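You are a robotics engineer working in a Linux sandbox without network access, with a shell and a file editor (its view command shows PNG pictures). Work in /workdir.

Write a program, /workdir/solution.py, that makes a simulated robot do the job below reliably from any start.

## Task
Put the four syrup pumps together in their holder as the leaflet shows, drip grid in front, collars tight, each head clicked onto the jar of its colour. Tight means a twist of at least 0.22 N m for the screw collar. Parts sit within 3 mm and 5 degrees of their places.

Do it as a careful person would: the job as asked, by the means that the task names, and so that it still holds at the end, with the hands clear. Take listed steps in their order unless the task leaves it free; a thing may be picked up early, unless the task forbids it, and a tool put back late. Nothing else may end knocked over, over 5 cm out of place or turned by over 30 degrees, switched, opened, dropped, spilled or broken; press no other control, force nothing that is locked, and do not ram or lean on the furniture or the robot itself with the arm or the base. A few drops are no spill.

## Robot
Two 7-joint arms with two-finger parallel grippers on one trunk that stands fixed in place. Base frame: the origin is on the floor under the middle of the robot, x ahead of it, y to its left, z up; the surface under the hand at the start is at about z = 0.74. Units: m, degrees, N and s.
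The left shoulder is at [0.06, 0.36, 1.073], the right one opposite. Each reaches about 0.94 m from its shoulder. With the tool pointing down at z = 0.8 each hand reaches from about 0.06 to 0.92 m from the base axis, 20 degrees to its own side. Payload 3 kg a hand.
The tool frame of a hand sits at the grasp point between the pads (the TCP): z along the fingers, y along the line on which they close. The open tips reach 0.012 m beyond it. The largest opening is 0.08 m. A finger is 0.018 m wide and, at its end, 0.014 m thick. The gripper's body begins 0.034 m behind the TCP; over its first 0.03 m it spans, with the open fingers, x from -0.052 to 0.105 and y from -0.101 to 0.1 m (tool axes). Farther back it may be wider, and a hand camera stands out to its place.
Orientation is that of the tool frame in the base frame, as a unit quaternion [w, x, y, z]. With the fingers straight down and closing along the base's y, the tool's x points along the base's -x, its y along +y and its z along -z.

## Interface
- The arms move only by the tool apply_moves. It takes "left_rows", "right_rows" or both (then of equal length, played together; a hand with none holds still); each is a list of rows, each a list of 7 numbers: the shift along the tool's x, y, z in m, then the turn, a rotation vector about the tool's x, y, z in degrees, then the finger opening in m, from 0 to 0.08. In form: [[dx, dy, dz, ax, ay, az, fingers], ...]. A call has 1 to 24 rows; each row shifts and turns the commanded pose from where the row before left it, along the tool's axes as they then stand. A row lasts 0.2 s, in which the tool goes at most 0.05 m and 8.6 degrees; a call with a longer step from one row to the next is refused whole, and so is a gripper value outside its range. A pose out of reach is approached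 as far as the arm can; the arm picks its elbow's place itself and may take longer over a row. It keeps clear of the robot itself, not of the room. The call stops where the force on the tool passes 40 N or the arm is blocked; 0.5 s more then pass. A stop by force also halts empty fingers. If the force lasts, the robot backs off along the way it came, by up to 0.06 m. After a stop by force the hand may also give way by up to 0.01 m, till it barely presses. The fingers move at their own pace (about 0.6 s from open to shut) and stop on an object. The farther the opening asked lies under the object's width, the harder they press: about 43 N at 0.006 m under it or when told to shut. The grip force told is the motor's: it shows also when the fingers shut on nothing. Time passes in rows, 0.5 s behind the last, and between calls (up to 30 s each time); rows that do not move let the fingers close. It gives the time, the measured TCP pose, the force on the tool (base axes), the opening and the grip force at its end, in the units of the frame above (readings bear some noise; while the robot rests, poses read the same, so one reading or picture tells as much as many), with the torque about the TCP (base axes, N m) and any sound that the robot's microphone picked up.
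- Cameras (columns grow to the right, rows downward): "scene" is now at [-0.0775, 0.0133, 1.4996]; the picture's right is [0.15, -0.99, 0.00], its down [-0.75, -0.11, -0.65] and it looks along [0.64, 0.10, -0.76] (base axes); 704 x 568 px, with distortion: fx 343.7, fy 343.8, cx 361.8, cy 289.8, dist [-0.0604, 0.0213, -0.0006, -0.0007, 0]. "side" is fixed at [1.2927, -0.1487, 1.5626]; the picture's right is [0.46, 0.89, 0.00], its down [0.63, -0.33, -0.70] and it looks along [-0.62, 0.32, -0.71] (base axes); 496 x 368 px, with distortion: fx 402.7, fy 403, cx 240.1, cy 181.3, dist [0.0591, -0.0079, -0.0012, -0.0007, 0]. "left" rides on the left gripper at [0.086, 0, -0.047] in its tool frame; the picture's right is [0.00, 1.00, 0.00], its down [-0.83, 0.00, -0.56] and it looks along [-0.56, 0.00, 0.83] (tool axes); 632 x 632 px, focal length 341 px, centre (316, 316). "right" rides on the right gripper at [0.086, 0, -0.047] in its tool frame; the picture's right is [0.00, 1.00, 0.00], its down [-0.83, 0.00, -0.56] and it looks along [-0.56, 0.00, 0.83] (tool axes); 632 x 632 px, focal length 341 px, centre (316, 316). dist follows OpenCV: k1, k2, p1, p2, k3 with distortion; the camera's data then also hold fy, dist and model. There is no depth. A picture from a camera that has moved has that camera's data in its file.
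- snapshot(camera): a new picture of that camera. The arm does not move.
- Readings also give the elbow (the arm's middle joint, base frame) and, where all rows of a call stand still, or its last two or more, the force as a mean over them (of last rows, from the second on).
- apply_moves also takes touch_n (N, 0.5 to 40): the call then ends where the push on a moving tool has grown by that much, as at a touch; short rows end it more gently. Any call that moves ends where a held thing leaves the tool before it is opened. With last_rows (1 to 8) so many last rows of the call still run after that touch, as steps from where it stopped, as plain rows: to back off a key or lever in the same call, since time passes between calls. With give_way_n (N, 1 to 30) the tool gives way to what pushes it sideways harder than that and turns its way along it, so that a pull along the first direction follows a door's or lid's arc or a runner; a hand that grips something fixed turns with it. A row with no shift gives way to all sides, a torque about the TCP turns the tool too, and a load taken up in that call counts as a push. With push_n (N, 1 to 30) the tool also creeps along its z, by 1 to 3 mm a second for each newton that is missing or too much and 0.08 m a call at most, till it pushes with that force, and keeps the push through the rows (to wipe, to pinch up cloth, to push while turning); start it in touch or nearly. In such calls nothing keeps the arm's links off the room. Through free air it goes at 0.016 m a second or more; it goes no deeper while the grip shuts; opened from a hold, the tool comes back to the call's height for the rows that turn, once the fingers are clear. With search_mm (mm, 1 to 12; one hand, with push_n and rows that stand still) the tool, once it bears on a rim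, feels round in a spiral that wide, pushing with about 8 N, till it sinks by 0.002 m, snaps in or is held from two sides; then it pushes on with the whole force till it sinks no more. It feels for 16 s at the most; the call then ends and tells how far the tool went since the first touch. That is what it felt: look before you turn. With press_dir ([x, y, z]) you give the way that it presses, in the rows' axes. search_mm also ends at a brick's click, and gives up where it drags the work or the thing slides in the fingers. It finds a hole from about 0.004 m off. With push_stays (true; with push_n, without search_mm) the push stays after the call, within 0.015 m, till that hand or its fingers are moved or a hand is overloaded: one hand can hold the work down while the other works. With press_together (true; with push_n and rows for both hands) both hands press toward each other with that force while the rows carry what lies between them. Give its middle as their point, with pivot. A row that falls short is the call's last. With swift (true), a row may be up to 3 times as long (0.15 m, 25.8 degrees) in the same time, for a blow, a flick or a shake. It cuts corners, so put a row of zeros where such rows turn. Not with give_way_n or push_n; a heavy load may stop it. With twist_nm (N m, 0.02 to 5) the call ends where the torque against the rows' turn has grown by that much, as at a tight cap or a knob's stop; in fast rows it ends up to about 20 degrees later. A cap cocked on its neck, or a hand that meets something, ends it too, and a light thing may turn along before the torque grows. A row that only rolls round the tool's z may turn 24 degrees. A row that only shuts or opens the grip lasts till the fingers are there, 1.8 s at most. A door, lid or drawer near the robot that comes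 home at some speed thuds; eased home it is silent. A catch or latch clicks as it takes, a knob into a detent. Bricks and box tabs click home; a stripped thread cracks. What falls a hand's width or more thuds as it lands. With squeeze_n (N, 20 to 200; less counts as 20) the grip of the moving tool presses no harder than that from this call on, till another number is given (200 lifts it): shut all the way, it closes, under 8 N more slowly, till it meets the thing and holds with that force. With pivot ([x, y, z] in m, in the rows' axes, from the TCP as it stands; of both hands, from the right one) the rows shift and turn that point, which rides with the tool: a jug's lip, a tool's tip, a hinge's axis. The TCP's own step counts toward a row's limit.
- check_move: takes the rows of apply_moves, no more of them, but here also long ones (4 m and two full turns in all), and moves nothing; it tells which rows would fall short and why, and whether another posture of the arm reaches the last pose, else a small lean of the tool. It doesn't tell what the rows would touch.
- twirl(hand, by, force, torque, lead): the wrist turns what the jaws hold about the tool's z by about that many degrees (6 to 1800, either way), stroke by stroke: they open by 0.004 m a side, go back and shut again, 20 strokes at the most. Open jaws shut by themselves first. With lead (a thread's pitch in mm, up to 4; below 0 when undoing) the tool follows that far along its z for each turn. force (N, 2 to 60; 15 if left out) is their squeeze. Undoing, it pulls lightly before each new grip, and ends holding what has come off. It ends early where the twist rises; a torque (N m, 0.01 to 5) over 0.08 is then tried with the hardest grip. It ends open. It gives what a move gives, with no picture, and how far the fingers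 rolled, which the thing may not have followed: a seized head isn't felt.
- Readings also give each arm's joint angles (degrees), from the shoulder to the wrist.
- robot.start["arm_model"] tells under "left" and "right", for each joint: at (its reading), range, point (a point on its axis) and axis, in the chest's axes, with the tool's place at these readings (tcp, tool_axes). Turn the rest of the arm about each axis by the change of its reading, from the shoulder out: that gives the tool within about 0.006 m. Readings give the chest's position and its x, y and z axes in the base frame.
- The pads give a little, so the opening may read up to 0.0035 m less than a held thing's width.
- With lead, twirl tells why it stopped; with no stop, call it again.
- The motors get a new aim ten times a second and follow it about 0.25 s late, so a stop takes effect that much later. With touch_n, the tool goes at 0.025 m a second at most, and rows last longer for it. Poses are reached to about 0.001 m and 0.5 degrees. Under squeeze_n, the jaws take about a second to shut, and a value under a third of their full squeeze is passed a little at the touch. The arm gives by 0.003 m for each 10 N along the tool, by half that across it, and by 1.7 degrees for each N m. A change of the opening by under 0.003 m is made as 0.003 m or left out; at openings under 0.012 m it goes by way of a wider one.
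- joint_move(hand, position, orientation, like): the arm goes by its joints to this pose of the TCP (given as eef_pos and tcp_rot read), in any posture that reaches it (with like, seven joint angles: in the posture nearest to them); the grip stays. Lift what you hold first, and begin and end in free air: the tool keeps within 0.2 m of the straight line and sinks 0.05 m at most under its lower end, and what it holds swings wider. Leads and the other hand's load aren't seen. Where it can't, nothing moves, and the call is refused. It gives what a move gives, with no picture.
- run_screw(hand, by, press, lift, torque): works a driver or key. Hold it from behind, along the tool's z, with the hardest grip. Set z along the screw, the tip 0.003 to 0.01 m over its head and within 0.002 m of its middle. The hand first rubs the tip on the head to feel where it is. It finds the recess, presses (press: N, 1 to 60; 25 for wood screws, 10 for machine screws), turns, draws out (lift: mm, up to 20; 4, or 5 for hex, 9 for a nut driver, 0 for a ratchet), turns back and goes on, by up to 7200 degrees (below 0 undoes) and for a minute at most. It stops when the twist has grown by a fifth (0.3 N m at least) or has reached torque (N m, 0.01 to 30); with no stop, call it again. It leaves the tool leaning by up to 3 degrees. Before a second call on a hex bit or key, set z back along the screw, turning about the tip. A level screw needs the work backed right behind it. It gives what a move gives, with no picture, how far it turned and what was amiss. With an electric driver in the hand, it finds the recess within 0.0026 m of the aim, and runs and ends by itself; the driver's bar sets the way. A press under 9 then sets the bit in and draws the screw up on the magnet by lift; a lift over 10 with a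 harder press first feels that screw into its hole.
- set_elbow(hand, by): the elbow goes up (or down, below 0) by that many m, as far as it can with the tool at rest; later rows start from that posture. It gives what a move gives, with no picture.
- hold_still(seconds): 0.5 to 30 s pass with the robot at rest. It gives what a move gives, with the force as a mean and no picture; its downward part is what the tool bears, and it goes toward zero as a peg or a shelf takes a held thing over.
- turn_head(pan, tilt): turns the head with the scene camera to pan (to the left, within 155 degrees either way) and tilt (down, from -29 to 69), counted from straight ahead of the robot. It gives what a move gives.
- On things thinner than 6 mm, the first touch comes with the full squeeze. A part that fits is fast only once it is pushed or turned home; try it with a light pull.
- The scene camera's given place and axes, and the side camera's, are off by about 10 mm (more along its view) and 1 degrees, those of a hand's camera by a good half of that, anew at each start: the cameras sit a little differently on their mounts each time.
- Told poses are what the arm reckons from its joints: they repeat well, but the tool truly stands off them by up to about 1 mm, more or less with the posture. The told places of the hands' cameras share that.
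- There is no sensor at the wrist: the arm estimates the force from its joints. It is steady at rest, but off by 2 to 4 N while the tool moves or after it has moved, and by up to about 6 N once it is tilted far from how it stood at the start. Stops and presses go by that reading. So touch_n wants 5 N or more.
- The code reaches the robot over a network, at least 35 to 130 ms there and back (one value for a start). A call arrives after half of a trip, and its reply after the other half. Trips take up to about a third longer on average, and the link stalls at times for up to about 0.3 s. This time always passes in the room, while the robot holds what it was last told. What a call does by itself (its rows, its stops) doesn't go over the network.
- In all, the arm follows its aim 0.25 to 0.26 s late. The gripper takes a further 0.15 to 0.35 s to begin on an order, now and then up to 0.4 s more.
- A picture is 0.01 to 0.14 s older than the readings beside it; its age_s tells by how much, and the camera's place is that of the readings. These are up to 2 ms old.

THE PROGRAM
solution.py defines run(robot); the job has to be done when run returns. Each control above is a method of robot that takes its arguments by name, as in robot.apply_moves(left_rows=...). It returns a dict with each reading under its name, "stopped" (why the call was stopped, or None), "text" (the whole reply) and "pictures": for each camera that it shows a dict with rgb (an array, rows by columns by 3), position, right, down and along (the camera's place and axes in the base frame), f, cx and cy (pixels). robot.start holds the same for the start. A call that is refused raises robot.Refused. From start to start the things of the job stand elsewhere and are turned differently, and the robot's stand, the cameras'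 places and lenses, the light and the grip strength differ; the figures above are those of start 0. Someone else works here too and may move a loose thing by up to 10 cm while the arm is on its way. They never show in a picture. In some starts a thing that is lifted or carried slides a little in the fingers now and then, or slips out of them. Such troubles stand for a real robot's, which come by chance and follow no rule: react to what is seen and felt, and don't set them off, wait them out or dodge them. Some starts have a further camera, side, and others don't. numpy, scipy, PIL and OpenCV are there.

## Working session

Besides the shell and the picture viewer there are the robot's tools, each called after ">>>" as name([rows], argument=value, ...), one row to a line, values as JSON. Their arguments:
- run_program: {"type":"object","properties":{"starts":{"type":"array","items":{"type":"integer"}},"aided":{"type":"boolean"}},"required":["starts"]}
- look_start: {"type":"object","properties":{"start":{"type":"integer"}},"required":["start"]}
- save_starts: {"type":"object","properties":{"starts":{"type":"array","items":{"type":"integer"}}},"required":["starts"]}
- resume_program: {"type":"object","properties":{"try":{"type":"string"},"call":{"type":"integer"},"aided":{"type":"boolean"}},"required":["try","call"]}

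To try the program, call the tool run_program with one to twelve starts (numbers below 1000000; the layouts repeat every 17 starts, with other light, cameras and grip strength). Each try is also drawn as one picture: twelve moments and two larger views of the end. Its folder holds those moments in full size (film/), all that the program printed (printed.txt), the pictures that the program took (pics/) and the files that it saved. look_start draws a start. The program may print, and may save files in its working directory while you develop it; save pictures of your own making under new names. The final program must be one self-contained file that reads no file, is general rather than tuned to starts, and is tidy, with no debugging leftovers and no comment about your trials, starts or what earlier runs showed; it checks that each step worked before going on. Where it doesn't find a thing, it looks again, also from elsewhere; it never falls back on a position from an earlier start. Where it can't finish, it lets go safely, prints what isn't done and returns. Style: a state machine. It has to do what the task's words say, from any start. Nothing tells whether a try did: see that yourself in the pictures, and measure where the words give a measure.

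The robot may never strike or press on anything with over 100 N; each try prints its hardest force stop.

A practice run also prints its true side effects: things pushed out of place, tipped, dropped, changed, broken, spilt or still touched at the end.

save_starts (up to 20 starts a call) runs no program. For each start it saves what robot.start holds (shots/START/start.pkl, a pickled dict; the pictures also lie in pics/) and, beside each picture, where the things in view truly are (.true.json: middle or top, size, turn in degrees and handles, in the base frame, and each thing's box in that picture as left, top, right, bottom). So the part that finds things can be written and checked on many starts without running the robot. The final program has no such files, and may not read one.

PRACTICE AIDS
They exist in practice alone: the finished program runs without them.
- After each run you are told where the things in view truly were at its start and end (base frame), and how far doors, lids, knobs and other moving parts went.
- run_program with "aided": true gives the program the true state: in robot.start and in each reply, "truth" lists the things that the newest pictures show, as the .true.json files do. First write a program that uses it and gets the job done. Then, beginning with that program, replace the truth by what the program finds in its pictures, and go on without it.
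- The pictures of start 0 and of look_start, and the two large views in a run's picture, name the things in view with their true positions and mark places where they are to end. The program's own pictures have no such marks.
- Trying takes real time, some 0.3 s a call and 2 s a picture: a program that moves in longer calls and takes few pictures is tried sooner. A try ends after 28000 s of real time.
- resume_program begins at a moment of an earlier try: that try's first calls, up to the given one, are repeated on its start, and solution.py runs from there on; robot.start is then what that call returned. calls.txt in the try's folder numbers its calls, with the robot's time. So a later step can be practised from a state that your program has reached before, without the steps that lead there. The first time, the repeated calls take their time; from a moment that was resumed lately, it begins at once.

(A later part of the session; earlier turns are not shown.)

```bash
cd /workdir/src; cat g_job.py
```

```text
# ---------------------------------------------------------------- the job

STEPS = ("grid", "jar", "body", "collar", "head")  # the leaflet's order
BASES = {"body": "jar", "collar": "body", "head": "collar"}  # what a part is lined up with
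NAMES = (*FIXTURES, *(f"{colour} jar" for colour in FLAVOURS), "grid", *(f"{colour} head" for colour in FLAVOURS),
         *["collar"] * 4, *["body"] * 4)  # in the order in which they are looked for
AREA = (0.2, -0.8), (1.08, 0.8)
FINE_SPANS = (0.003, 0.002, 0.001)
THREAD = 0.006  # how far a collar screws down
TORQUE, LEAST_TORQUE = 0.35, 0.28  # N m; a little of it is lost as the fingers open
MOST_SURVEYS, MOST_MOVES = 12, 70


def seat_play(thing):
    """How far from its seat a part may be and yet be brought home without lifting it."""
    return 0.025 if thing.kind == "grid" else 0.0055


class State(enum.Enum):
    SURVEY = enum.auto()  # look at the whole table
    CHOOSE = enum.auto()  # plan the next move
    PICK = enum.auto()  # take a loose part
    CARRY = enum.auto()  # bring it over its seat or a free place
    AIM = enum.auto()  # line it up by sight
    FIT = enum.auto()  # lower it by feel
    RELEASE = enum.auto()  # let go, and see that it stays
    SLIDE = enum.auto()  # drag the grid to where it can be taken
    SETTLE = enum.auto()  # bring the grid down into its tray
    TIGHTEN = enum.auto()  # screw a collar tight
    CLICK = enum.auto()  # press a head home
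    SWIVEL = enum.auto()  # turn a spout to the front
    RECOVER = enum.auto()  # free the hand after a step that did not work
    FINISH = enum.auto()  # take the hands away
    END = enum.auto()


class Job:
    """The state machine.  Each state has the method of its name, which gives the next state or
    raises Trouble."""

    def __init__(self, robot):
        self.rig = Rig(robot)
        chest = make_pose(robot.start["chest position"], np.transpose(robot.start["chest axes"]))
        self.arms = {hand: Arm(robot.start["arm_model"][hand], chest) for hand in HANDS}
        self.things = [Thing(name) for name in NAMES]
        self.holder, self.table = self.things[0], None
        self.seats = {}  # the seat of each part that is in it
        self.fast = set()  # the parts that have settled, are tight or are pressed home
        self.clicked = set()  # the heads that were heard to click as they were put on
        self.move = self.placing = None  # what a hand works on, and where it is to set that down
        self.loaded = self.calibrated = self.inspected = False
        self.least = TIGHT  # the narrowest gap to plan with
        self.failed, self.surveys, self.moves, self.slides, self.turns, self.misses = [], 0, 0, 0, 0, 0

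    def run(self):
        state = State.SURVEY
        while state is not State.END:
            try:
                state = getattr(self, state.name.lower())()
            except Trouble as trouble:
                print(f"{state.name.lower()}: {trouble}")
                state = {State.RECOVER: State.SURVEY, State.FINISH: State.END}.get(state, State.RECOVER)
        undone = self.undone()
        print("Not done: " + ", ".join(undone) if undone else "The four pumps stand finished in their holder.")

    # ------------------------------------------------------------ what is known

    def known(self, but=None):
        return [thing for thing in self.things if thing.pose is not None and thing is not but]

    def loose(self, kind):
        return [thing for thing in self.things if thing.kind == kind and thing not in self.seats]

    def seated(self, kind, seat):
        return next((thing for thing, own in self.seats.items() if thing.kind == kind and own == seat), None)

    def unfastened(self):
        return [thing for thing in self.seats if thing.kind in ("grid", "collar", "head") and thing not in self.fast]

    def askew(self):
        """The heads whose spouts do not point to the front."""
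        return [thing for thing in self.seats if thing.kind == "head" and angle(thing.pose, self.holder.pose) > 3.5]

    def undone(self):
        return ([f"{thing.name} not fitted" for kind in STEPS for thing in self.loose(kind)]
                + [f"{thing.name} not fast" for thing in self.unfastened()]
                + [f"{thing.name} askew" for thing in self.askew()])

    def seat_pose(self, kind, seat):
        place = (TRAY_MIDDLE, 0) if kind == "grid" else (0, POCKETS[seat])
        pose = self.holder.pose @ shift(*place, SEAT_Z[kind])
        base = self.seated(BASES.get(kind), seat)
        return shift(*(base.pose - pose)[:2, 3]) @ pose if base else pose

    def seat_of(self, thing):
        return self.seat_pose(thing.kind, self.seats[thing])

    def free_seats(self, thing):
        seats = {"grid": ["tray"], "body": FLAVOURS, "collar": FLAVOURS}.get(thing.kind, thing.name.split()[:1])
        return [(seat, self.seat_pose(thing.kind, seat)) for seat in seats if not self.seated(thing.kind, seat)]

    def planner(self, thing=None):
        """A planner that, while a move is under way, does not give it up for a narrower gap."""
        return Planner(self.arms, self.known(), self.table, thing, self.failed, self.least - TIGHT * bool(self.move))

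    def in_the_way(self, thing, kind):
        """Whether a part lies on the holder or on a part of this step, or is a pump body that has
        to be laid out anew and may be harder to get at behind the jars."""
        lowered = Thing(thing.name, shift(z=-0.004) @ thing.pose)
        under = [other for other in self.known(thing) if other is self.holder or other in self.loose(kind)]
        return (any(overlap(lowered, other) > 0 for other in under)
                or thing.kind == "body" and not self.planner(thing).holds(thing.pose, True))

    # ------------------------------------------------------------ looking

    def locate(self, views):
        """Checks the last part of each seat and every loose thing, and searches for those that have gone."""
        for thing in {seat: thing for thing, seat in self.seats.items()}.values():
            if not self.sits(thing, views):
                print(f"The {thing.name} is not in its seat.")
                del self.seats[thing]
                self.fast.discard(thing)
        for thing in self.known(self.holder):
            if thing not in self.seats:
                fit = fit_loose(thing, thing.pose, views, self.known(thing))
                thing.pose = fit.pose
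                if not (sure(thing, fit) and supported(thing, self.known(thing))):
                    thing.pose = None
        volume = None
        for name in dict.fromkeys(NAMES):
            lost = [thing for thing in self.things if thing.name == name and thing.pose is None]
            if lost:
                if volume is None or name == "body":
                    volume = Volume(views, *AREA, self.known())
                    self.table = volume.table_outline() if self.table is None else self.table
                    volume.keep_within(self.table)
                for thing, fit in zip(lost, find(volume, name, len(lost), views, self.known())):
                    thing.pose = fit.pose
                    volume.take(thing)
                    if thing.kind in STEPS and self.holder.pose is not None:
                        self.note_seat(thing)

    def note_seat(self, thing):
        """Counts a part as fitted if it is found in one of its seats."""
        for seat, pose in self.free_seats(thing):
            if distance(pose, thing.pose) < seat_play(thing) and lean(thing.pose) < (12 if seat == "tray" else 6):
                self.seats[thing] = seat

    def sits(self, thing, views):
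        """Whether the views agree that a part is at its seat.  Notes where exactly it is, and
        that it is not fast if it stands too high."""
        level = thing.kind == "grid" and thing in self.fast
        free = (0.002, 0.002, 0, 0, 0, 1) if level else (0.003, 0.003, 0.003, 3, 3, 3)
        fit = any_way_round(fit_outline, thing, thing.pose, views, self.known(thing), free, (0.008, 0.005, *FINE_SPANS))
        off = inverse(self.seat_of(thing)) @ fit.pose
        if fit.count < 25:
            return True
        if fit.quality < 0.3 or np.linalg.norm(off[:2, 3]) > seat_play(thing):
            return False
        thing.pose = shift(*(fit.pose - thing.pose)[:2, 3]) @ thing.pose
        if thing.kind == "head":
            thing.pose = thing.pose @ turn(Z, heading(fit.pose[:, 0]) - heading(thing.pose[:, 0]))
        if thing.kind in ("jar", "body"):
            return off[2, 3] < 0.005 and lean(off) < 7
        if off[2, 3] + THREAD * (thing.kind == "collar") > 0.0025:
            self.fast.discard(thing)
        return True

    def sight(self, thing, view):
        """Whether a view close by shows a loose thing about in its place.  Notes where exactly."""
        for spans, share, least in ((SPANS, 1 / 3, 0.35), ((0.016, 0.012, *SPANS), 1, 0.65)):
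            fit = any_way_round(fit_loose, thing, thing.pose, [view], self.known(thing), spans, share)
            if fit.quality > least:
                thing.pose = fit.pose
                return True
        return False

    def watch(self, view, but):
        """Makes sure that the loose things near a hand are still in their places."""
        for thing in self.known(but):
            if thing not in self.seats and thing.kind in STEPS and distance_over_table(thing.pose, view.tool) < 0.2:
                fit = fit_outline(thing, thing.pose, [view], self.known(thing), np.zeros(6), (0.003,))
                if fit.count > 30 and fit.quality < 0.2 and bare_share(view, thing, self.known(thing)) > 0.5:
                    raise Trouble(f"a {thing.name} nearby has moved")

    def check_grip(self):
        if not -0.004 < self.rig.opening(self.move.hand) - self.move.grasp.width < 0.004:
            raise Trouble(f"the fingers do not hold the {self.move.thing.name}")

    def check_load(self):
        """Takes up how the part now sits between the fingers, and gives the view that shows it."""
        move, thing = self.move, self.move.thing
        self.check_grip()
        view, = self.rig.look(move.hand)
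        spin_of = 3 if thing.kind == "head" else 0.5
        near, far = [any_way_round(fit_outline, thing, view.tool @ inverse(move.grasp.pose), [view], self.known(thing),
                                   (slide, 0.0003, slide, spin_of, swing, spin_of), spans, view.tool)
                     for slide, swing, spans in ((0.001, 2, FINE_SPANS),
                                                 (0.004, 6, (0.012, 0.008, 0.005, *FINE_SPANS)))]
        fit = far if far.quality > near.quality + 0.08 else near
        if fit.quality < 0.3 and fit.count > 15:
            raise Trouble(f"the {thing.name} is not seen between the fingers")
        if fit.count > 15 and thing.kind != "grid":  # seen end on, the grid shows its tilt too poorly
            move.grasp = self.placing.grasp = replace(move.grasp, pose=inverse(fit.pose) @ view.tool)
        thing.pose = view.tool @ inverse(move.grasp.pose)
        return view

    def clings(self, view):
        """Whether the part that was let go has come along with one of the fingers."""
        thing, grasp = self.move.thing, self.move.grasp
        poses = [view.tool @ shift(y=side * (view.opening - grasp.width) / 2) @ inverse(grasp.pose) for side in (-1, 1)]
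        fits = [fit_outline(thing, pose, [view], self.known(thing), (0.002, 0.002, 0.002, 2, 2, 2)) for pose in poses]
        return any(fit.quality > 0.5 and fit.count > 20 for fit in fits)

    # ------------------------------------------------------------ moving

    def travel(self, hand, end, opening):
        """Brings an empty hand to a pose: at once, or straightened up in between, or by way of its parking place."""
        planner, start = self.planner(), self.rig.pose(hand)
        straight = [self.arms[hand].within_reach(erect(pose), OVERHEAD_Z - 0.1) for pose in (start, end)]
        for stops in ([], straight, [straight[0], mirrored(hand, *PARK)]):
            ways = [planner.way(hand, a, b, opening) for a, b in itertools.pairwise([start, *stops, end])]
            if all(ways):
                self.rig.fingers[hand] = opening
                for legs in ways:
                    self.follow(hand, legs, EMPTY)
                return
        raise Trouble(f"the {hand} hand has no free way")

    def follow(self, hand, legs, pace):
        for leg in legs:
            if not alike(leg[0], leg[-1], 0.001, 0.5):
                self.rig.follow(hand, leg[1:], pace)
                postures = np.array([self.posture(hand), self.rig.joints(hand)])
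                planned, actual = self.arms[hand].forward(postures)[2][:, 3, 2]  # the elbow's heights
                if planned - actual > 0.012 and leg is not legs[0]:
                    self.rig.raise_elbow(hand, planned - actual)

    def park(self, hand):
        place = mirrored(hand, *PARK)
        if distance(self.rig.pose(hand), place) > 0.01:
            self.travel(hand, place, self.rig.fingers[hand])
            if self.drift(hand) > 20:
                self.rig.take_posture(hand, self.posture(hand))

    def posture(self, hand):
        return self.arms[hand].solve(self.rig.pose(hand)[None])[0][0]

    def drift(self, hand):
        """How far an arm's shoulder has wandered from the posture that the planner reckons with."""
        return math.degrees(abs(self.posture(hand) - self.rig.joints(hand))[:3].max())

    def go_over(self):
        """Brings the hand over the thing of its move, with the other hand out of the way."""
        self.inspected = False
        self.park(next(hand for hand in HANDS if hand != self.move.hand))
        if self.drift(self.move.hand) > 50:
            self.park(self.move.hand)
        self.travel(self.move.hand, self.move.poses[-1], self.move.opening)

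    def close_in(self):
        """Comes down to just above a loose thing, looking on the way.  Tells whether the move
        still suits it."""
        move, thing = self.move, self.move.thing
        planned = thing.pose
        self.go_over()
        for last in (False, True):
            before, (view,) = thing.pose, self.rig.look(move.hand)
            if not self.sight(thing, view) and (not last or bare_share(view, thing, self.known(thing)) > 0.4):
                raise Trouble(f"the {thing.name} is no longer where it was")
            self.watch(view, thing)
            if np.linalg.norm(apply(thing.pose - planned, thing.shape.corners), axis=1).max() > 0.004:
                return False
            move.poses = [thing.pose @ inverse(before) @ pose for pose in move.poses]
            if not last:
                self.descend(move.poses[-2])
        return True

    def take_hold(self):
        """Shuts the fingers, at first only a little too far, in case one of them meets something fixed."""
        self.rig.grip(self.move.hand, max(0, self.move.grasp.width - 0.008))
        self.check_grip()
        self.loaded, self.rig.fingers[self.move.hand] = True, 0
< truncated lines 286-310 >
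...within_reach(clear, hover(tool)[2, 3])], SLOW)

    def touch_top(self, depth):
        """Sets the fingertips on the thing.  Gives how much higher than expected that happens."""
        hand, tool = self.move.hand, self.move.poses[0]
        self.descend(shift(z=0.016) @ tool)
        self.rig.push(hand, [shift(z=-depth) @ tool], 0.001, touch_n=6)
        return self.rig.pose(hand)[2, 3] - tool[2, 3]

    def drag(self, shifts):
        """Presses the fingertips on the thing under them and moves them through level shifts."""
        hand = self.move.hand
        pressed = shift(z=-0.003) @ self.rig.pose(hand)
        self.rig.push(hand, [pressed, *(shift(*by) @ pressed for by in shifts)], 0.0015)

    # ------------------------------------------------------------ the states

    def survey(self):
        self.surveys += 1
        if self.surveys > MOST_SURVEYS:
            return State.FINISH
        if self.holder.pose is not None:
            for hand in HANDS:
                self.park(hand)
        views = []
        for offset in (0, 0.05, 0.1):
            views += self.rig.survey(offset)
            self.calibrated = self.calibrated or calibrate(views, self.rig.mounts) < 1.5
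            self.locate(views)
            if self.calibrated and all(thing.pose is not None for thing in self.things if thing.kind != "stand"):
                break
        self.inspected = True
        return State.FINISH if self.holder.pose is None else State.CHOOSE

    def choose(self):
        self.move = self.placing = None
        self.moves, self.misses = self.moves + 1, 0
        if self.moves > MOST_MOVES:
            return State.FINISH
        for thing in self.unfastened():
            return self.choose_fastening(thing)
        for head in self.askew() if self.turns < 6 else ():
            seat = self.seats[head], self.seat_of(head)
            for self.move, self.placing in self.planner(head).direct(head.pose, [seat]):
                return State.SWIVEL
        kind = next((kind for kind in STEPS if self.loose(kind)), None)
        if kind is None:
            return State.FINISH if self.inspected else State.SURVEY
        waiting = [thing for step in STEPS[STEPS.index(kind):] for thing in self.loose(step) if thing.pose is not None]
        parts = [thing for thing in waiting if thing.kind == kind]
        blocking = [thing for thing in waiting if self.in_the_way(thing, kind)]
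        transfer = self.direct(thing for thing in blocking if thing in parts) or self.relay(blocking)
        if not transfer:
            transfer = self.direct(parts)
            cost = transfer[1].cost if transfer else math.inf
            if kind == "grid" and parts and self.slides < 3 and cost > 5:
                for move in self.planner(parts[0]).slides(self.free_seats(parts[0])):
                    if move.cost < cost - 1:
                        self.move = move
                        return State.SLIDE
        transfer = transfer or self.relay(parts)
        if not transfer and parts and self.least > -TIGHT:
            self.least -= TIGHT
            return State.CHOOSE
        if not transfer:
            print(f"No {kind} can be taken.")
            return State.FINISH if self.inspected else State.SURVEY
        self.move, self.placing = transfer
        return State.PICK

    def direct(self, things):
        """The easiest transfer that brings one of the things to its seat."""
        found = [next(self.planner(thing).direct(thing.pose, self.free_seats(thing)), None) for thing in things]
        return min(filter(None, found), key=lambda pair: pair[1].cost, default=None)

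    def relay(self, things):
        """A transfer that lays one of the things in a free place."""
        for thing in things:
            planner, seats = self.planner(thing), self.free_seats(thing)
            found = list(itertools.islice(planner.relays(planner.holds(thing.pose, False), seats), 1))
            if thing.kind == "body" and not (found and found[0][0].cost < 3):
                found += itertools.islice(planner.relays(planner.pinches(), seats), 1)
            if found:
                return min(found, key=lambda pair: pair[0].cost)
        return None

    def choose_fastening(self, thing):
        planner, pose = self.planner(thing), self.seat_of(thing)
        state = {"grid": State.SETTLE, "collar": State.TIGHTEN, "head": State.CLICK}[thing.kind]
        for self.move in planner.twists(pose) if state is State.TIGHTEN else planner.presses(pose):
            return state
        raise Trouble(f"no hand gets at the {thing.name}")

    def pick(self):
        move = self.move
        if not self.close_in():
            return State.CHOOSE
        self.descend(move.poses[0])
        self.take_hold()
        self.rig.follow(move.hand, [move.poses[1]], SLOW)
        self.check_load()
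        return State.CARRY

    def carry(self):
        if not self.carry_to([(self.placing.seat, self.placing.target)]):
            raise Trouble(f"the {self.move.thing.name} cannot be brought there as it is held")
        return State.AIM

    def carry_to(self, targets):
        move, planner = self.move, self.planner(self.move.thing)
        for placing in planner.placings([move], targets):
            legs = planner.way(move.hand, self.rig.pose(move.hand), placing.aim, placing.opening, move.grasp)
            if legs:
                self.placing = placing
                self.follow(move.hand, legs, LOADED)
                return True
        return False

    def aim(self):
        placing, thing = self.placing, self.move.thing
        base = self.seated(BASES.get(thing.kind), placing.seat)
        for _ in range(3):
            self.rig.follow(placing.hand, [placing.aim], SLOW)
            view = self.check_load()
            self.watch(view, thing)
            if base:
                fit = fit_outline(base, base.pose, [view], self.known(base), (0.0015, 0.0015, 0, 0, 0, 0), FINE_SPANS)
                if fit.quality > 0.45 and fit.count > 25:
                    placing.target = shift(*(fit.pose - placing.target)[:2, 3]) @ placing.target
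            if angle(placing.aim, view.tool) > 12:
                return State.CARRY
            if alike(placing.aim, view.tool, 0.002, 2):
                break
        return State.FIT

    def fit(self):
        """Each miss is followed by a new look and a try a little to one side."""
        placing, kind = self.placing, self.move.thing.kind
        aside = 0.0012 * (self.misses > 1) * turn(Z, 137 * self.misses)[:3, 0]
        placing.target = shift(*aside) @ placing.target
        if placing.seat is None:
            fitted = self.lower(0.001 - placing.drop, 6) < placing.drop + 0.004
        elif kind == "grid":
            fitted = self.fit_grid()
        elif kind == "jar":
            fitted = self.fit_jar()
        elif kind == "head":
            fitted = self.lower(-0.02, 6) < 0.022 and self.lower(0, 6, 0.0015) < 0.0115 and self.press_head()
        else:
            fitted = self.lower(-0.014, 6, 0.003) < 0.016 and self.lower(0.004, 7, 0.0015) < 0.0025
        if fitted:
            return State.RELEASE
        placing.target = shift(*-aside) @ placing.target
        self.rig.follow(placing.hand, [at_height(self.rig.pose(placing.hand), placing.aim[2, 3])], SLOW)
        self.misses += 1
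        if self.misses > (7 if placing.seat else 0):
            raise Trouble(f"the {self.move.thing.name} does not go home")
        return State.AIM

    def fit_grid(self):
        hand = self.move.hand
        poses = [pose @ self.move.grasp.pose for pose in past_block(self.placing.target, self.holder.pose[:3, 0])]
        self.rig.follow(hand, poses[:1], SLOW)
        if self.rig.push(hand, poses[1:2], 0.003, touch_n=8):
            return False
        self.rig.push(hand, poses[2:], 0.002, touch_n=8)
        return True

    def fit_jar(self):
        hand = self.move.hand
        poses = [pose @ self.move.grasp.pose for pose in corner_first(self.placing.target, self.move.grasp)]
        self.rig.follow(hand, poses[:1], SLOW)
        return (not self.rig.push(hand, poses[1:2], 0.003, touch_n=8)
                and not self.rig.push(hand, poses[2:], 0.002, touch_n=30) and self.lower(0.003, 10, 0.003) < 0.003)

    def press_head(self):
        """Presses harder and harder, till the head clicks or slides in the fingers."""
        hand, home = self.move.hand, self.placing.home[2, 3]
        for force in (20, 30):
            if self.rig.press(hand, force):
                self.clicked.add(self.move.thing)
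            if self.move.thing in self.clicked or self.rig.pose(hand)[2, 3] < home - 0.001:
                break
        return True

    def release(self):
        placing, thing, hand = self.placing, self.move.thing, self.move.hand
        widest = self.planner(thing).widest(self.rig.pose(hand), placing.opening)
        self.rig.grip(hand, widest if placing.seat else placing.opening)
        self.loaded, self.least, thing.pose = False, TIGHT, placing.target
        if placing.seat:
            self.seats[thing] = placing.seat
        self.withdraw()
        view, = self.rig.look(hand)
        if self.sits(thing, [view]) if placing.seat else self.sight(thing, view):
            return State.CHOOSE
        if self.misses > 3 or not self.clings(view):
            raise Trouble(f"the {thing.name} is not where it was put")
        self.misses += 1
        self.seats.pop(thing, None)
        self.take_hold()
        return State.AIM

    def slide(self):
        """Drags the grid over the table, to where the fingers get round it."""
        move, thing = self.move, self.move.thing
        if not self.close_in():
            return State.CHOOSE
        self.slides += 1
        if abs(self.touch_top(0.004)) > 0.003:
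            raise Trouble("the grid's top is not felt")
        way = (move.poses[1] - move.poses[0])[:3, 3]
        self.drag([way])
        self.withdraw()
        view, = self.rig.look(move.hand)
        thing.pose = max((fit_loose(thing, shift(*share * way) @ thing.pose, [view], self.known(thing))
                          for share in np.linspace(0, 1, 6)), key=quality_of).pose
        return State.CHOOSE

    def settle(self):
        """Feels whether the grid is down in its tray, and rubs it in where it rests on a rim."""
        grid, hand, (front, along) = self.move.thing, self.move.hand, self.holder.pose[:3, :2].T
        seat = self.seat_pose("grid", "tray")
        home = (seat - grid.pose)[:3, 3] * (1, 1, 0)
        self.go_over()
        for wide, long in ((0.003, 0.004), (0.004, 0.008), (0.005, 0.016), (0.004, 0.006), (0, 0)):
            if self.touch_top(0.003) < 0.002:
                self.fast.add(grid)
                grid.pose = seat
                self.withdraw()
                return State.CHOOSE
            if wide:
                self.drag([home + step * long * along + side * wide * front
                           for step in (0, 1, -1, 0) for side in (0, 1, -1, 0)])
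                self.rig.follow(hand, [shift(z=0.008) @ self.rig.pose(hand)], SLOW)
                self.rig.follow(hand, [shift(z=0.018) @ self.move.poses[0]], SLOW)
                home = np.zeros(3)
        raise Trouble("the grid does not go down into its tray")

    def tighten(self):
        move, collar = self.move, self.move.thing
        lowest, rolled, tight = move.poses[0][2, 3] - 0.0045, 0, False
        self.go_over()
        self.descend(move.poses[0])
        while not tight and rolled < 2000:
            lead = float(np.clip(1000 * (self.rig.pose(move.hand)[2, 3] - lowest), 0.01, 3))
            more, tight = self.rig.twirl(move.hand, 360, lead, TORQUE if rolled < 1400 else LEAST_TORQUE)
            rolled += max(more, 60)
        self.withdraw()
        if tight:
            self.fast.add(collar)
            collar.pose = shift(z=-THREAD) @ self.seat_of(collar)
        if not self.sits(collar, self.rig.look(move.hand)) or collar not in self.fast:
            raise Trouble("the collar is not down and tight")
        return State.CHOOSE

    def click(self):
        """Presses on a head with the shut fingers: lightly to set it straight, or hard if it has yet to click."""
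        move, head = self.move, self.move.thing
        self.go_over()
        self.touch_top(0.002)
        self.rig.press(move.hand, 15 if head in self.clicked else 30)
        self.clicked.discard(head)
        self.withdraw()
        self.fast.add(head)
        if not self.sits(head, self.rig.look(move.hand)) or head not in self.fast:
            raise Trouble(f"the {head.name} does not click")
        return State.CHOOSE

    def swivel(self):
        """Turns a head on its stem till the spout points to the front."""
        move, self.turns = self.move, self.turns + 1
        self.go_over()
        self.descend(move.poses[0])
        self.rig.grip(move.hand, move.grasp.width - 0.004)
        turned = make_pose(move.poses[0][:3, 3], self.placing.home[:3, :3])
        self.rig.push(move.hand, [turned], 0.002, twist_nm=LEAST_TORQUE)
        return State.RELEASE

    def recover(self):
        """Sets down what the hand still holds, frees the hand and looks at everything anew."""
        move, loaded, self.loaded = self.move, self.loaded, False
        if move:
            self.failed.append(move)
            if loaded and self.rig.opening(move.hand) > 0.001:
                self.set_down()
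            if loaded:
                move.thing.pose = None
            self.rig.grip(move.hand, max(move.opening, self.rig.opening(move.hand) + 0.008))
            if self.rig.pose(move.hand)[2, 3] < move.poses[-1][2, 3] + 0.1:
                self.withdraw()
            self.move = None
        return State.SURVEY

    def set_down(self):
        """Lowers the held part onto a free place or, failing that, onto where it was taken."""
        move, hand = self.move, self.move.hand
        self.rig.follow(hand, [shift(z=0.03) @ self.rig.pose(hand)], SLOW)
        sag = 0.025 * (abs(self.rig.opening(hand) - move.grasp.width) > 0.004)  # it has slid on to a thinner place
        move.grasp = replace(move.grasp, pose=move.grasp.pose @ shift(*sag * self.rig.pose(hand)[2, :3]))
        patches = (itertools.islice(self.planner(move.thing).patches(move.thing.middle, stance), 8)
                   for stance in stances(move.thing.kind))
        if any(map(self.carry_to, itertools.chain.from_iterable(patches))):
            self.lower(0.002 + sag - self.placing.drop, 6)
        else:
            self.rig.follow(hand, [at_height(self.rig.pose(hand), OVERHEAD_Z - 0.1)], LOADED)
            self.rig.follow(hand, [at_height(move.poses[0], OVERHEAD_Z - 0.1)], LOADED)
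            self.rig.push(hand, [move.poses[0]], 0.004, touch_n=6)

    def finish(self):
        if self.holder.pose is not None:
            for hand in HANDS:
                self.park(hand)
        return State.END


def run(robot):
    Job(robot).run()
```

```bash
cd /workdir/src; cat e_plan.py
```

```text
# ---------------------------------------------------------------- arms and clearance

TIGHT, CLEAR = 0.002, 0.012  # the least gaps at work and on the way
LINK_RADIUS = 0.06
LOOK_Z = 0.89  # an empty hand travels and looks from here or higher, above every loose thing


class Arm:
    """The kinematics of one arm, for many poses at once."""

    def __init__(self, model, chest):
        self.at, self.limits = np.radians(model["at"]), np.radians(model["range"]).T
        self.limits[0, 3] = math.radians(29)  # a straighter elbow follows badly
        self.axes, self.points = unit(model["axis"]) @ chest[:3, :3].T, apply(chest, model["point"])
        self.tool = chest @ make_pose(model["tcp"], Rotation.from_matrix(np.transpose(model["tool_axes"])).as_matrix())

    def forward(self, joints):
        """The tool's places and axes, and the joints' places and axes."""
        rotation, origin, points, axes = np.tile(np.eye(3), (len(joints), 1, 1)), np.zeros(3), [], []
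        for point, axis, change in zip(self.points, self.axes, (joints - self.at).T[..., None, None]):
            points.append(origin + rotation @ point)
            axes.append(rotation @ axis)
            cross = np.cross(np.eye(3), axis)
            rotation = rotation @ (np.eye(3) + np.sin(change) * cross + (1 - np.cos(change)) * (cross @ cross))
            origin = points[-1] - rotation @ point
        place = origin + rotation @ self.tool[:3, 3]
        return place, rotation @ self.tool[:3, :3], np.stack(points, 1), np.stack(axes, 1)

    def might_reach(self, pose):
        return np.linalg.norm(pose[:3, 3] - 0.21 * pose[:3, 2] - self.points[0]) < 0.81

    def within_reach(self, pose, height):
        """A pose lifted to at least a height, and drawn in as far as that puts it out of reach."""
        lifted = shift(z=max(0, height - pose[2, 3])) @ pose
        before, after = (apply(tool, -0.21 * Z) - self.points[0] for tool in (pose, lifted))
        excess = np.linalg.norm(after) - max(0.77, np.linalg.norm(before))
        return shift(*-1.5 * max(0, excess) * unit(after * (1, 1, 0))) @ lifted

    def solve(self, poses):
        """For each pose: the joint angles with the elbow up, how strained they are (infinite out
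        of reach), and the middles of balls that cover forearm and wrist."""
        goal, aim = poses[:, :3, 3], poses[:, :3, :3]
        flange = goal - 0.21 * aim[..., 2]
        joints = np.tile(np.radians([0, 15, 0, 100, 0, 60, 0]), (len(poses), 1))
        joints[:, 0] = self.axes[0, 2] * np.arctan2(*(flange - self.points[0]).T[1::-1])
        joints[:, 6] = np.sign(self.axes[6] @ self.tool[:3, 2]) * spin(self.forward(joints)[1].swapaxes(1, 2) @ aim)
        for _ in range(16):
            place, rotation, points, axes = self.forward(joints)
            error = np.c_[goal - place, 0.15 * np.cross(rotation, aim, axis=1).sum(2)]
            rates = np.concatenate([np.cross(axes, place[:, None] - points), 0.3 * axes], axis=2)
            pull = joints * (0, 0, -0.3, 0, -0.1, 0, 0)
            rest = error[..., None] - rates.swapaxes(1, 2) @ pull[..., None]
            step = pull + (rates @ np.linalg.solve(rates.swapaxes(1, 2) @ rates + 1e-4 * np.eye(6), rest))[..., 0]
            joints += step / np.maximum(1, abs(step).max(1, keepdims=True) / 0.4)
        middle = self.limits[:, 6].mean()
        joints[:, 6] = (joints[:, 6] - middle + math.pi) % (2 * math.pi) - math.pi + middle
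        margin = np.degrees(np.minimum(joints - self.limits[0], self.limits[1] - joints))
        strain = ((np.maximum(0, 1 - margin / 25) ** 2).sum(1) + np.maximum(0, 1 - abs(joints[:, 5]) / 0.45) ** 2
                  + 0.4 * (joints[:, [2, 4]] ** 2).sum(1))
        strain[(margin.min(1) < 4) | (np.linalg.norm(error, axis=1) > 0.003)] = np.inf
        wrist, forearm, side = points[:, 5], points[:, 3] - points[:, 5], 0.06 * axes[:, 5]
        balls = [flange, *(wrist + share * forearm for share in (0, 0.25, 0.5, 0.75, 1)),
                 *(wrist + share * forearm + sign * side for share in (0, 0.25) for sign in (-1, 1))]
        return joints, strain, np.stack(balls, 1)


def spin(rotations):
    """The part of rotations that is a turn about z, in radians."""
    return np.arctan2(rotations[..., 1, 0] - rotations[..., 0, 1], rotations[..., 0, 0] + rotations[..., 1, 1])


class Room:
    """The things that a hand, its arm and its load must keep clear of."""

    def __init__(self, things):
        self.cloud = np.vstack([apply(thing.pose, thing.shape.cloud) for thing in things if thing.pose is not None])
        self.tree = KDTree(self.cloud)
        self.rows = np.ascontiguousarray(self.cloud.T, np.float32)

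    def gap(self, pose, boxes):
        """How far boxes that ride on a pose stay from the things, up to CLEAR."""
        low, high = np.array(boxes, np.float32).swapaxes(0, 1)[..., None]
        pose = pose.astype(np.float32)
        local = pose[:3, :3].T @ (self.rows - pose[:3, 3:])
        local = local[:, ((local > low.min(0) - CLEAR) & (local < high.max(0) + CLEAR)).all(0)]
        outside = np.maximum(low - local, local - high)
        return (np.linalg.norm(np.maximum(outside, 0), axis=1) + np.minimum(outside.max(1), 0)).min(initial=CLEAR)

    def arm_gap(self, balls):
        """Half of how far the links stay from table and things, as their posture is not sure."""
        nearest = self.tree.query(balls, distance_upper_bound=LINK_RADIUS + 2 * CLEAR)[0].min()
        return (min(nearest, balls[..., 2].min() - TABLE_Z) - LINK_RADIUS) / 2


def height_of(pose, boxes):
    """How far boxes that ride on a pose stay above the table."""
    return pose[2, 3] + (np.array(boxes) * pose[2, :3]).min(1).sum(1).min() - TABLE_Z


def distance_over_table(a, b):
    return float(np.linalg.norm(a[:2, 3] - b[:2, 3]))


def raised(tool, by):
    """A tool pose higher up, such that the fingers slide off what stands between them."""
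    up = Z - tool[2, 1] * tool[:3, 1]
    return shift(*(by * up / up[2])) @ tool


def erect(tool):
    """A tool pose turned the shortest way till the fingers point straight down."""
    return make_pose(tool[:3, 3], Rotation.align_vectors([-Z], [tool[:3, 2]])[0].as_matrix() @ tool[:3, :3])


def hover(tool):
    return shift(z=max(LOOK_Z - tool[2, 3], 0.07) - 0.03) @ raised(tool, 0.03)


def arc(a, b, long_way):
    """Poses from a to b, turning about the vertical the short or the long way round."""
    yaw = math.degrees(spin(b[:3, :3] @ a[:3, :3].T))
    yaw -= long_way * math.copysign(360, yaw)
    shares = np.linspace(0, 1, 2 + int(max(distance(a, b) / 0.02, max(abs(yaw), angle(a, b)) / 6)))
    poses = blend(a, make_pose(b[:3, 3], (turn(Z, -yaw) @ b)[:3, :3]), shares)
    poses[:, :3, :3] = Rotation.from_rotvec(np.outer(shares * math.radians(yaw), Z)).as_matrix() @ poses[:, :3, :3]
    return poses


# ---------------------------------------------------------------- grasps and seats

SYMMETRY = {"grid": 180, "jar": 90, "body": 15, "collar": 15, "head": 360}  # turns about z that change nothing
SEAT_Z = {"grid": FLOOR, "jar": FLOOR, "body": 0.093, "collar": 0.101, "head": 0.140}  # a collar's while loose
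AIM_RISE = {"grid": 0.045, "jar": 0.045, "body": 0.108, "collar": 0.068, "head": 0.030}  # where a part is still clear
GRID_DROP = 0.0185  # the holder's block keeps the fingers from going lower


@dataclass(eq=False)
class Grasp:
    pose: np.ndarray  # the tool's, in the frame of the held thing
    width: float
    cost: float
    fitting: bool = True  # whether it can bring the part into its seat
    slack: float = 0.014  # how much wider the fingers open
    swing: np.ndarray = field(default_factory=make_pose)  # how the thing turns as the fingers shut on it askew

    @property
    def opening(self):
        return self.width + self.slack


def body_grasps():
    """Across stem, chamber or tube, or lengthwise on the rim of the flange."""
    sites = ((0.051, 0.0114, 0.0, (0, 0.003)), (0.055, 0.0114, 0.5, (0, 0.003)),
             (-0.001, 0.022, 0.0, (0.002, 0.004, 0.007)), (-0.009, 0.022, 0.2, (0.002, 0.004, 0.007)),
             (-0.04, 0.008, 1.5, (0.004, 0.007)))
    for (along, width, cost, backs), pitch in itertools.product(sites, range(-150, 151, 15)):
        for back in backs:
            pose = downward((0, 0, along), 0, pitch) @ shift(z=-back)
            yield Grasp(pose, width, cost + 120 * back, along > 0 and abs(pitch) < 91)
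    for side in (90, -90):
        yield Grasp(shift(0.024, 0, 0.0165) @ turn(Y, -90) @ turn(Z, side), 0.003, 1.2, False)


# Where the fingers can pinch a lying pump body: width, cost, their turn from crosswise, and the
# ranges of the place along it, the tool's stand-off and side step, its pitch, roll and skew, and
# the fingers' slack.
PINCH_SITES = [(width, cost, side + flip, np.array([along, back, aside, pitch, (-55, 55), (-35, 35), (0.008, 0.034)]).T)
               for width, cost, side, along, back, aside, pitch in (
                   (0.0114, 0.3, 0, (0.043, 0.058), (0, 0.008), (0, 0), (-60, 60)),
                   (0.022, 0.0, 0, (-0.013, 0.001), (0.001, 0.008), (0, 0), (-60, 60)),
                   (0.008, 1.5, 0, (-0.06, -0.036), (0.004, 0.009), (0, 0), (-60, 60)),
                   (0.003, -1.6, 90, (0.0165, 0.0165), (0.0235, 0.0245), (-0.005, 0.005), (0, 0)))
               for flip in (0, 180)]


def pinch(width, cost, side, along, back, aside, pitch, roll, skew, slack):
    """A grasp on a lying pump body, which turns into line as the fingers shut on it askew, or may
    roll away if that is on its flange."""
    pose = shift(z=along) @ turn(Z, roll) @ turn(Y, -90) @ turn(Z, side) @ turn(Y, pitch) @ shift(aside, 0, -back)
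    cost += 120 * back + 100 * abs(aside) + 100 * max(0, 0.014 - slack) + 10 * slack
    cost += (skew / 6) ** 2 if side % 180 else abs(skew) / 20
    return Grasp(pose, width, cost, False, slack, shift(z=along) @ turn(X, skew) @ shift(z=-along))


def top_grasps(kind):
    """From above, with the fingertips of a leaning hand as deep as a straight one's."""
    tip, width, most = {"grid": (0.013, 0.050, 20), "jar": (0.068, 0.056, 50), "collar": (0.012, 0.044, 40),
                        "head": (0.005, 0.032, 50)}[kind]
    for pitch, slack in itertools.product(range(-most, most + 1, 10), (0.014, 0.008)):
        height = tip + 0.012 * math.cos(math.radians(pitch)) + 0.009 * math.sin(math.radians(abs(pitch)))
        cost = abs(pitch) / 30 + 100 * (0.014 - slack)
        if kind == "grid":
            for aside, roll in itertools.product(np.arange(-0.12, 0.13, 0.03), range(-10, 11, 5)):
                pose = turn(Z, 90) @ shift(aside, 0, height - 0.0003 * abs(roll)) @ turn(X, roll)
                extra = 25 * abs(aside) + abs(roll) / 6
                yield Grasp(pose @ downward((0, 0, 0), 0, pitch), width, cost + extra, slack=slack)
        else:
            for yaw in (0, -25, 25) if kind == "head" else (0,):
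                yield Grasp(downward((0, 0, height), yaw, pitch), width, cost + abs(yaw) / 60, slack=slack)


def side_grasps(kind):
    """Across a part from any side, to take it however it lies.  The slanting ones can turn it over."""
    sites = {"jar": ((0.056, 0.004, 0.084, 90), (0.031, 0.089, JAR_TOP, 15)), "collar": ((0.044, 0, 0.0175, 15),),
             "head": ((0.032, 0, 0.025, 15),)}  # width, from and to which height, step of the turn about the axis
    pitches = [sign * pitch for sign in (-1, 1)
               for pitch in (30, 40, 45, 50, 60, 70, 80, 90, 105, 120, 130, 135, 150, 170)]
    for width, low, high, step in sites[kind]:
        crest = np.outer(np.arange(low, high, 0.001), Z)
        for along, back, pitch in itertools.product(np.linspace(low, high, 7), (0, 0.004, 0.008), pitches):
            pose = downward((0, 0, along), 0, pitch) @ shift(z=-back)
            held = np.sum((abs(apply(inverse(pose), crest) - 0.003 * Z) < 0.008).all(1))  # mm of it between the pads
            for yaw in range(0, SYMMETRY[kind], step) if held >= 6 else ():
                yield Grasp(turn(Z, yaw) @ pose, width, 8 / held + abs(abs(pitch) % 90 - 45) / 45 + (high > 0.1), False)
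    for top, back in {"collar": [(COLLAR_TOP, 0.015)], "head": [(HEAD_TOP, 0.007)]}.get(kind, ()):
        for yaw, side in itertools.product(range(0, SYMMETRY[kind], 15), (-90, 90)):
            yield Grasp(turn(Z, yaw) @ shift(back, 0, top / 2) @ turn(Y, -90) @ turn(Z, side), top, 2, False)


@functools.cache
def bulk(name):
    return Room([Thing(name, np.eye(4))])


def spares(name, tool, opening):
    """Whether an open hand keeps off the part between its fingers."""
    return bulk(name).gap(tool, HAND_BOXES) > 0.003 and bulk(name).gap(tool, finger_boxes(opening)) > 0.0005


@functools.cache
def grasps(name, tumbled):
    """The ways to hold a part that keep the rest of the hand off it."""
    kind = Thing(name).kind
    found = body_grasps() if kind == "body" else [*top_grasps(kind), *(side_grasps(kind) if tumbled else ())]
    return [replace(grasp, pose=turn(Z, yaw) @ grasp.pose)
            for grasp in found if spares(name, grasp.pose, grasp.width + 0.005)
            for yaw in range(0, 360, min(SYMMETRY[kind], 180))]


def squared(thing, pose):
    """The same pose, but a round thing rolled about its axis so that its y lies level."""
    return pose @ turn(Z, heading(pose[2, :3])) if SYMMETRY[thing.kind] < 90 and lean(pose) > 20 else pose


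def corner_first(target, grasp):
    """A jar's poses into its pocket: it dips one corner in, finds the pocket's corner with it,
    and straightens up there."""
    stiff = target[:3, :3] @ np.rint(grasp.pose[:3, 1])
    soft = np.cross(stiff, Z)
    corner = make_pose(target[:3, 3] + JAR_HALF * (soft + stiff))
    steps = ((-4, -4, 8, 10), (-4, -4, -4.2, 10), (2.5, -2, -4.2, 10), (2.5, 2.5, -4.2, 10), (3, 2.5, -4.2, 7),
             (3.6, 2.5, -4.2, 4), (4.2, 2.5, -4.2, 0), (4.2, 2, -7, 0), (0, 0, -12, 0))  # mm from the corner, lean
    return [shift(*((a * soft + b * stiff + up * Z) / 1000 + (BLOCK_TOP - FLOOR) * Z)) @ corner
            @ turn(np.cross(Z, soft + stiff), tilt) @ inverse(corner) @ target for a, b, up, tilt in steps]


def past_block(target, front):
    """The grid's poses over its tray: down past the edge of the holder's block, then toward it."""
    steps = (0.003, 0.04), (0.003, GRID_DROP), (0, GRID_DROP)
    return [shift(*ahead * front + up * Z) @ target for ahead, up in steps]


def slant_for(thing, target, grasp):
    """How a part leans as a low hand lays it down; let go, it tips the rest of the way."""
    tool, most = target @ grasp.pose, {("collar", 0): 35, ("head", 0): 28, ("head", 90): 15}
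    by = np.clip(140 - lean(tool), 0, most.get((thing.kind, round(lean(target))), 0))
    leaning = target @ turn(grasp.pose[:3, 1], -by * np.sign(tool[2, 0]))
    return inverse(target) @ shift(z=-thing.shape.height(leaning)) @ leaning if by else np.eye(4)


def stances(kind):
    """The ways in which a kind of part can be laid down, in groups, the handiest first."""
    if kind in ON_TOP:
        return [[np.eye(4)], ON_SIDE[kind], ON_TOP[kind]]
    return [[LYING if kind == "body" else np.eye(4)]]


# ---------------------------------------------------------------- planning

@dataclass(eq=False)
class Move:
    """A hand's work on a thing.  Its poses begin with the one at the thing and end with those
    from which the hand comes down.  A move that sets the thing down has a target."""
    hand: str
    poses: list
    opening: float
    cost: float = 0.0
    thing: Thing = None
    grasp: Grasp = None
    target: np.ndarray = None
    seat: str = None  # a flavour or "tray"; None if the thing is put on the table
    drop: float = 0.0  # how far above the target the fingers have to let go
    slant: np.ndarray = field(default_factory=make_pose)  # how the thing leans from the target till then

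    @property
    def home(self):
        """The tool's pose with the thing at its target."""
        return self.target @ self.slant @ self.grasp.pose

    @property
    def aim(self):
        """The tool's pose just above that."""
        return shift(z=AIM_RISE[self.thing.kind] if self.seat else 0.025) @ self.home


def boxes_of(thing):
    return [(solid.low, solid.high) for solid in thing.shape.solids]


class Planner:
    """Finds moves among the things as they stand now; one of them is the thing to work on."""

    def __init__(self, arms, things, table, thing=None, failed=(), least=TIGHT):
        self.arms, self.table, self.thing, self.failed, self.least = arms, table, thing, failed, least
        self.room = Room([other for other in things if other is not thing])
        self.whole = Room(things)

    def rank(self, moves, most, leeway=0.0):
        """The best of the moves that the arms reach and have room for, or lack only the leeway."""
        able, least = [], self.least - leeway
        for hand, arm in self.arms.items():
            own = [move for move in moves if move.hand == hand and arm.might_reach(move.poses[0])]
            if own:
                _, strain, balls = arm.solve(np.array([pose for move in own for pose in move.poses]))
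                ends = np.cumsum([len(move.poses) for move in own])[:-1]
                for move, strains, links in zip(own, np.split(strain, ends), np.split(balls, ends)):
                    tool = move.poses[0]
                    cost = move.cost + strains.max() + 1.5 * (1 + tool[2, 2]) + 3 * abs(tool[2, 1])
                    cost += sum(1.5 for other in self.failed if other.hand == hand
                                and distance(other.poses[0], tool) < 0.012 and angle(other.poses[0], tool) < 25)
                    able.append((cost, move, links))
        found = []
        for cost, move, links in sorted(able, key=lambda entry: entry[0]):
            if len(found) >= most and cost > found[most - 1].cost or math.isinf(cost):
                break
            boxes = HAND_BOXES + finger_boxes(move.opening)
            tips = height_of(move.poses[0], boxes)
            gap = min(CLEAR if tips >= TIGHT else tips, height_of(move.poses[0], HAND_BOXES), self.room.arm_gap(links))
            for pose in move.poses:
                gap = min(gap, self.room.gap(pose, boxes)) if gap >= least else gap
            if gap >= least:
                cost += 0.005 / max(gap, TIGHT) - 0.005 / CLEAR + 1000 * max(0, TIGHT - gap)
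                bisect.insort(found, replace(move, cost=cost), key=cost_of)
        return found[:most]

    def takes(self, pose, choice):
        """The moves that take the thing with one of these grasps, where it has this pose."""
        pose, moves = squared(self.thing, pose), []
        for grasp in choice:
            tool = pose @ grasp.swing @ grasp.pose
            if tool[2, 2] < -0.4 and abs(tool[2, 1]) < (0.72 if self.thing.kind == "jar" else 0.4):
                poses = [tool, raised(tool, 0.03), hover(tool)]
                moves += [Move(hand, poses, grasp.opening, grasp.cost, self.thing, grasp) for hand in HANDS]
        return moves

    def holds(self, pose, fitting):
        tumbled = not fitting and self.thing.kind in ON_TOP and lean(pose) > 20
        choice = [grasp for grasp in grasps(self.thing.name, tumbled) if grasp.fitting or not fitting]
        return self.rank(self.takes(pose, choice), 600)

    def pinches(self):
        """Holds on a pump body in a tight place, bred from random ones."""
        pose, chance, found = squared(self.thing, self.thing.pose), np.random.default_rng(len(self.failed)), []
        for *site, (low, high) in PINCH_SITES:
            genes, best = chance.uniform(0, 1, (900, len(low))), []
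            for spread in (0.12, 0.1, 0.07, 0.05, 0.04, 0.03, 0.02, 0):
                tried = {pinch(*site, *(low + gene * (high - low))): gene for gene in genes}
                best = self.rank([move for move in self.takes(pose, tried)
                                  if self.arms[move.hand].might_reach(move.poses[0])
                                  and spares("body", move.grasp.swing @ move.grasp.pose, move.opening - 0.006)
                                  and spares("body", move.grasp.pose, move.opening - 0.003)
                                  and self.room.gap(pose @ move.grasp.swing, boxes_of(self.thing)) > -0.001], 5, 0.04)
                genes = [np.clip(tried[move.grasp] + spread * bool(k) * chance.normal(size=len(low)), 0, 1)
                         for move in best for k in range(20)]
            found += self.takes(pose, [move.grasp for move in best])
        return self.rank(found, 40)

    def placings(self, holds, targets):
        """The moves that bring the held thing to one of the targets, pairs of seat and pose."""
        kind, moves = self.thing.kind, []
        turns = np.array([turn(Z, yaw) for yaw in range(0, 360, SYMMETRY[kind])])
        for hold, (seat, pose) in itertools.product(holds, targets):
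            tools, opening = pose @ turns @ hold.grasp.pose, hold.grasp.width + 0.01
            for target in pose @ turns[(tools[:, 2, 2] < 0.1) & (abs(tools[:, 2, 1]) < 0.2)]:
                slant = np.eye(4) if seat else slant_for(self.thing, target, hold.grasp)
                tool = target @ slant @ hold.grasp.pose
                drop = max(GRID_DROP * (seat == "tray"), 0.0025 - height_of(tool, HAND_BOXES + finger_boxes(opening)))
                turning = abs(spin(tool[:3, :3] @ hold.poses[0][:3, :3].T))
                cost = hold.cost + 0.1 * turning + 0.5 * distance(tool, hold.poses[0]) + 200 * drop * (seat is None)
                move = replace(hold, target=target, seat=seat, opening=opening, cost=cost, drop=drop, slant=slant)
                move.poses = [shift(z=drop) @ tool, move.aim]
                if seat and kind == "jar":
                    move.poses.append(corner_first(move.target, move.grasp)[3] @ move.grasp.pose)
                moves += [move] * bool(seat or drop < 0.012)
        return self.rank(moves, 4)

    def way(self, hand, start, end, opening, grasp=None):
        """Legs that lead up, across and down from one tool pose to another, as low as is safe.
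        With a grasp, the hand carries the thing."""
        boxes, arm = HAND_BOXES + finger_boxes(opening), self.arms[hand]
        room = self.room if grasp else self.whole
        riders = [(np.eye(4), boxes)] + ([(inverse(grasp.pose), boxes_of(self.thing))] if grasp else [])
        lowest = max(min(start[2, 3], end[2, 3]), 0 if grasp else LOOK_Z)
        for height in np.arange(lowest, 1.2, 0.025):
            a, b = (arm.within_reach(pose, height) for pose in (start, end))
            for long_way in (False, True):
                legs = [arc(start, a, False), arc(a, b, long_way), arc(b, end, False)]
                joints, strain, balls = arm.solve(np.vstack(legs))
                if np.isinf(strain[2:]).any() or abs(np.diff(joints, axis=0)).max() > 0.6:
                    continue
                across = [pose for pose in (*legs[0], *legs[2]) if min(distance_over_table(pose, start),
                                                                        distance_over_table(pose, end)) > 0.002]
                if (room.arm_gap(balls[2:]) > self.least and room.arm_gap(balls[len(legs[0]):-len(legs[2])]) > CLEAR
                        and all(room.gap(pose, boxes) > self.least for pose in (*legs[0][2:], *legs[2]))
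                        and all(min(room.gap(pose @ at, parts), height_of(pose @ at, parts)) >= CLEAR
                                for pose in (*legs[1], *across) for at, parts in riders)):
                    return legs
                break
        return None

    def transfers(self, holds, targets):
        """Pairs of a move that takes the thing and one that sets it down, with a way between."""
        for first in range(0, len(holds), 12):
            for placing in self.placings(holds[first:first + 12], targets):
                hold = next(hold for hold in holds if hold.grasp is placing.grasp and hold.hand == placing.hand)
                if self.way(hold.hand, hold.poses[1], placing.aim, placing.opening, hold.grasp):
                    yield hold, placing

    def direct(self, pose, seats):
        """Transfers that bring the thing from a pose to one of the seats."""
        return self.transfers(self.holds(pose, True), seats)

    def patches(self, goal, stance):
        """Free places on the table, the handiest on the way to a goal first.  Each is given as
        the targets that lay the thing down there in a stance."""
        thing, tree = self.thing, KDTree(self.room.cloud[:, :2])
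        spots = np.array(list(itertools.product(np.arange(0.3, 0.9, 0.02), np.arange(-0.6, 0.6, 0.02))))
        edge = np.array([cv2.pointPolygonTest(self.table, tuple(spot), True) for spot in spots])
        ways = [turn(Z, yaw) @ shift(*-apply(way, thing.shape.middle)[:2]) @ way
                for way in stance for yaw in range(0, 360 if lean(way) else SYMMETRY[thing.kind], 30)]
        outlines = np.array([apply(way, thing.shape.cloud[::len(thing.shape.cloud) // 25])[:, :2] for way in ways])
        free = np.minimum(tree.query(spots[:, None, None] + outlines, distance_upper_bound=0.1)[0].min(2),
                          edge[:, None] - thing.shape.radius)
        cost = (np.linalg.norm(spots - thing.middle[:2], axis=1) + np.linalg.norm(spots - goal[:2], axis=1)
                + 6 * np.maximum(0, 0.08 - free.mean(1)) + 2 * np.maximum(0, abs(spots[:, 0] - 0.55) - 0.1))
        cost[free.max(1) < 0.03] = np.inf
        while np.isfinite(cost.min()):
            best = cost.argmin()
            cost[np.linalg.norm(spots - spots[best], axis=1) < 0.1] = np.inf
            yield [(None, shift(*spots[best], TABLE_Z) @ way) for way, room in zip(ways, free[best]) if room >= 0.03]

    def relays(self, holds, seats):
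        """Transfers to a free place from which the thing can be brought to one of the seats or,
        if it has tumbled, at least into a handier stance."""
        goal, handier = np.mean([pose[:3, 3] for _, pose in seats], axis=0), None
        for stance in stances(self.thing.kind)[:1 + round(lean(self.thing.pose) / 90 + 0.25)]:
            for targets in itertools.islice(self.patches(goal, stance), 8 * bool(holds)):
                for hold, placing in itertools.islice(self.transfers(holds, targets), 3):
                    if (next(self.direct(placing.target, seats), None)
                            or handier and next(self.transfers(self.holds(placing.target, False), handier), None)):
                        yield hold, placing
            handier = next(self.patches(goal, stance), None)

    def widest(self, tool, opening):
        """How far the fingers have room to open, from an opening that they have room for."""
        return max(min(opening + more, 0.08) for more in (0, 0.005, 0.01, 0.014)
                   if not more or self.room.gap(tool, finger_boxes(opening + more)) > TIGHT)

    def presses(self, pose, drag=np.zeros(3)):
        """The moves that set the fingertips on top of the grid or a head, and may drag it."""
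        moves, (top, opening) = [], (GRID_TOP, 0.04) if self.thing.kind == "grid" else (HEAD_TOP, 0.0)
        for hand, yaw, pitch in itertools.product(HANDS, (0, 180), range(-30, 31, 10)):
            tool = pose @ downward((0, 0, top), yaw, pitch) @ shift(z=-0.012) @ shift(0.009 * np.sign(pitch))
            tool = shift(z=pose[2, 3] + top - TABLE_Z - height_of(tool, finger_boxes(opening))) @ tool
            poses = [tool, shift(*drag) @ tool, raised(tool, 0.03), hover(tool)]
            moves.append(Move(hand, poses, opening, abs(pitch) / 15, self.thing))
        return self.rank(moves, 1)

    def twists(self, pose):
        """The moves that take a collar on its jar and leave room to turn it either way."""
        moves = []
        for hand, side, askew in itertools.product(HANDS, (90, -90), (0, -15, 15)):
            tool = pose @ downward((0, 0, COLLAR_TOP + 0.005), side + askew)
            poses = [tool, *(tool @ turn(Z, by) for by in (-65, -35, 35, 65)), raised(tool, 0.03), hover(tool)]
            moves.append(Move(hand, poses, 0.058, abs(askew) / 10, self.thing))
        return self.rank(moves, 1)

    def slides(self, seats):
        """Presses that drag the grid to where it can be taken, each with the cost of that."""
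        pose, found = self.thing.pose, []
        least = min(0.004, self.room.gap(pose, boxes_of(self.thing)))
        for along in (0, -0.05, 0.05, -0.1, 0.1):
            for across in np.arange(-0.04, 0.041, 0.004):
                drag = pose[:3, :3] @ (across, along, 0)
                if np.linalg.norm(drag) > 0.002 and all(self.room.gap(shift(*share * drag) @ pose, boxes_of(self.thing))
                                                        >= least - 0.001 for share in (0.5, 1)):
                    for _, placing in itertools.islice(self.direct(shift(*drag) @ pose, seats), 1):
                        found += [replace(move, cost=move.cost + placing.cost + 20 * np.linalg.norm(drag))
                                  for move in self.presses(pose, drag)]
            if found:
                break
        return sorted(found, key=cost_of)


def cost_of(move):
    return move.cost
```

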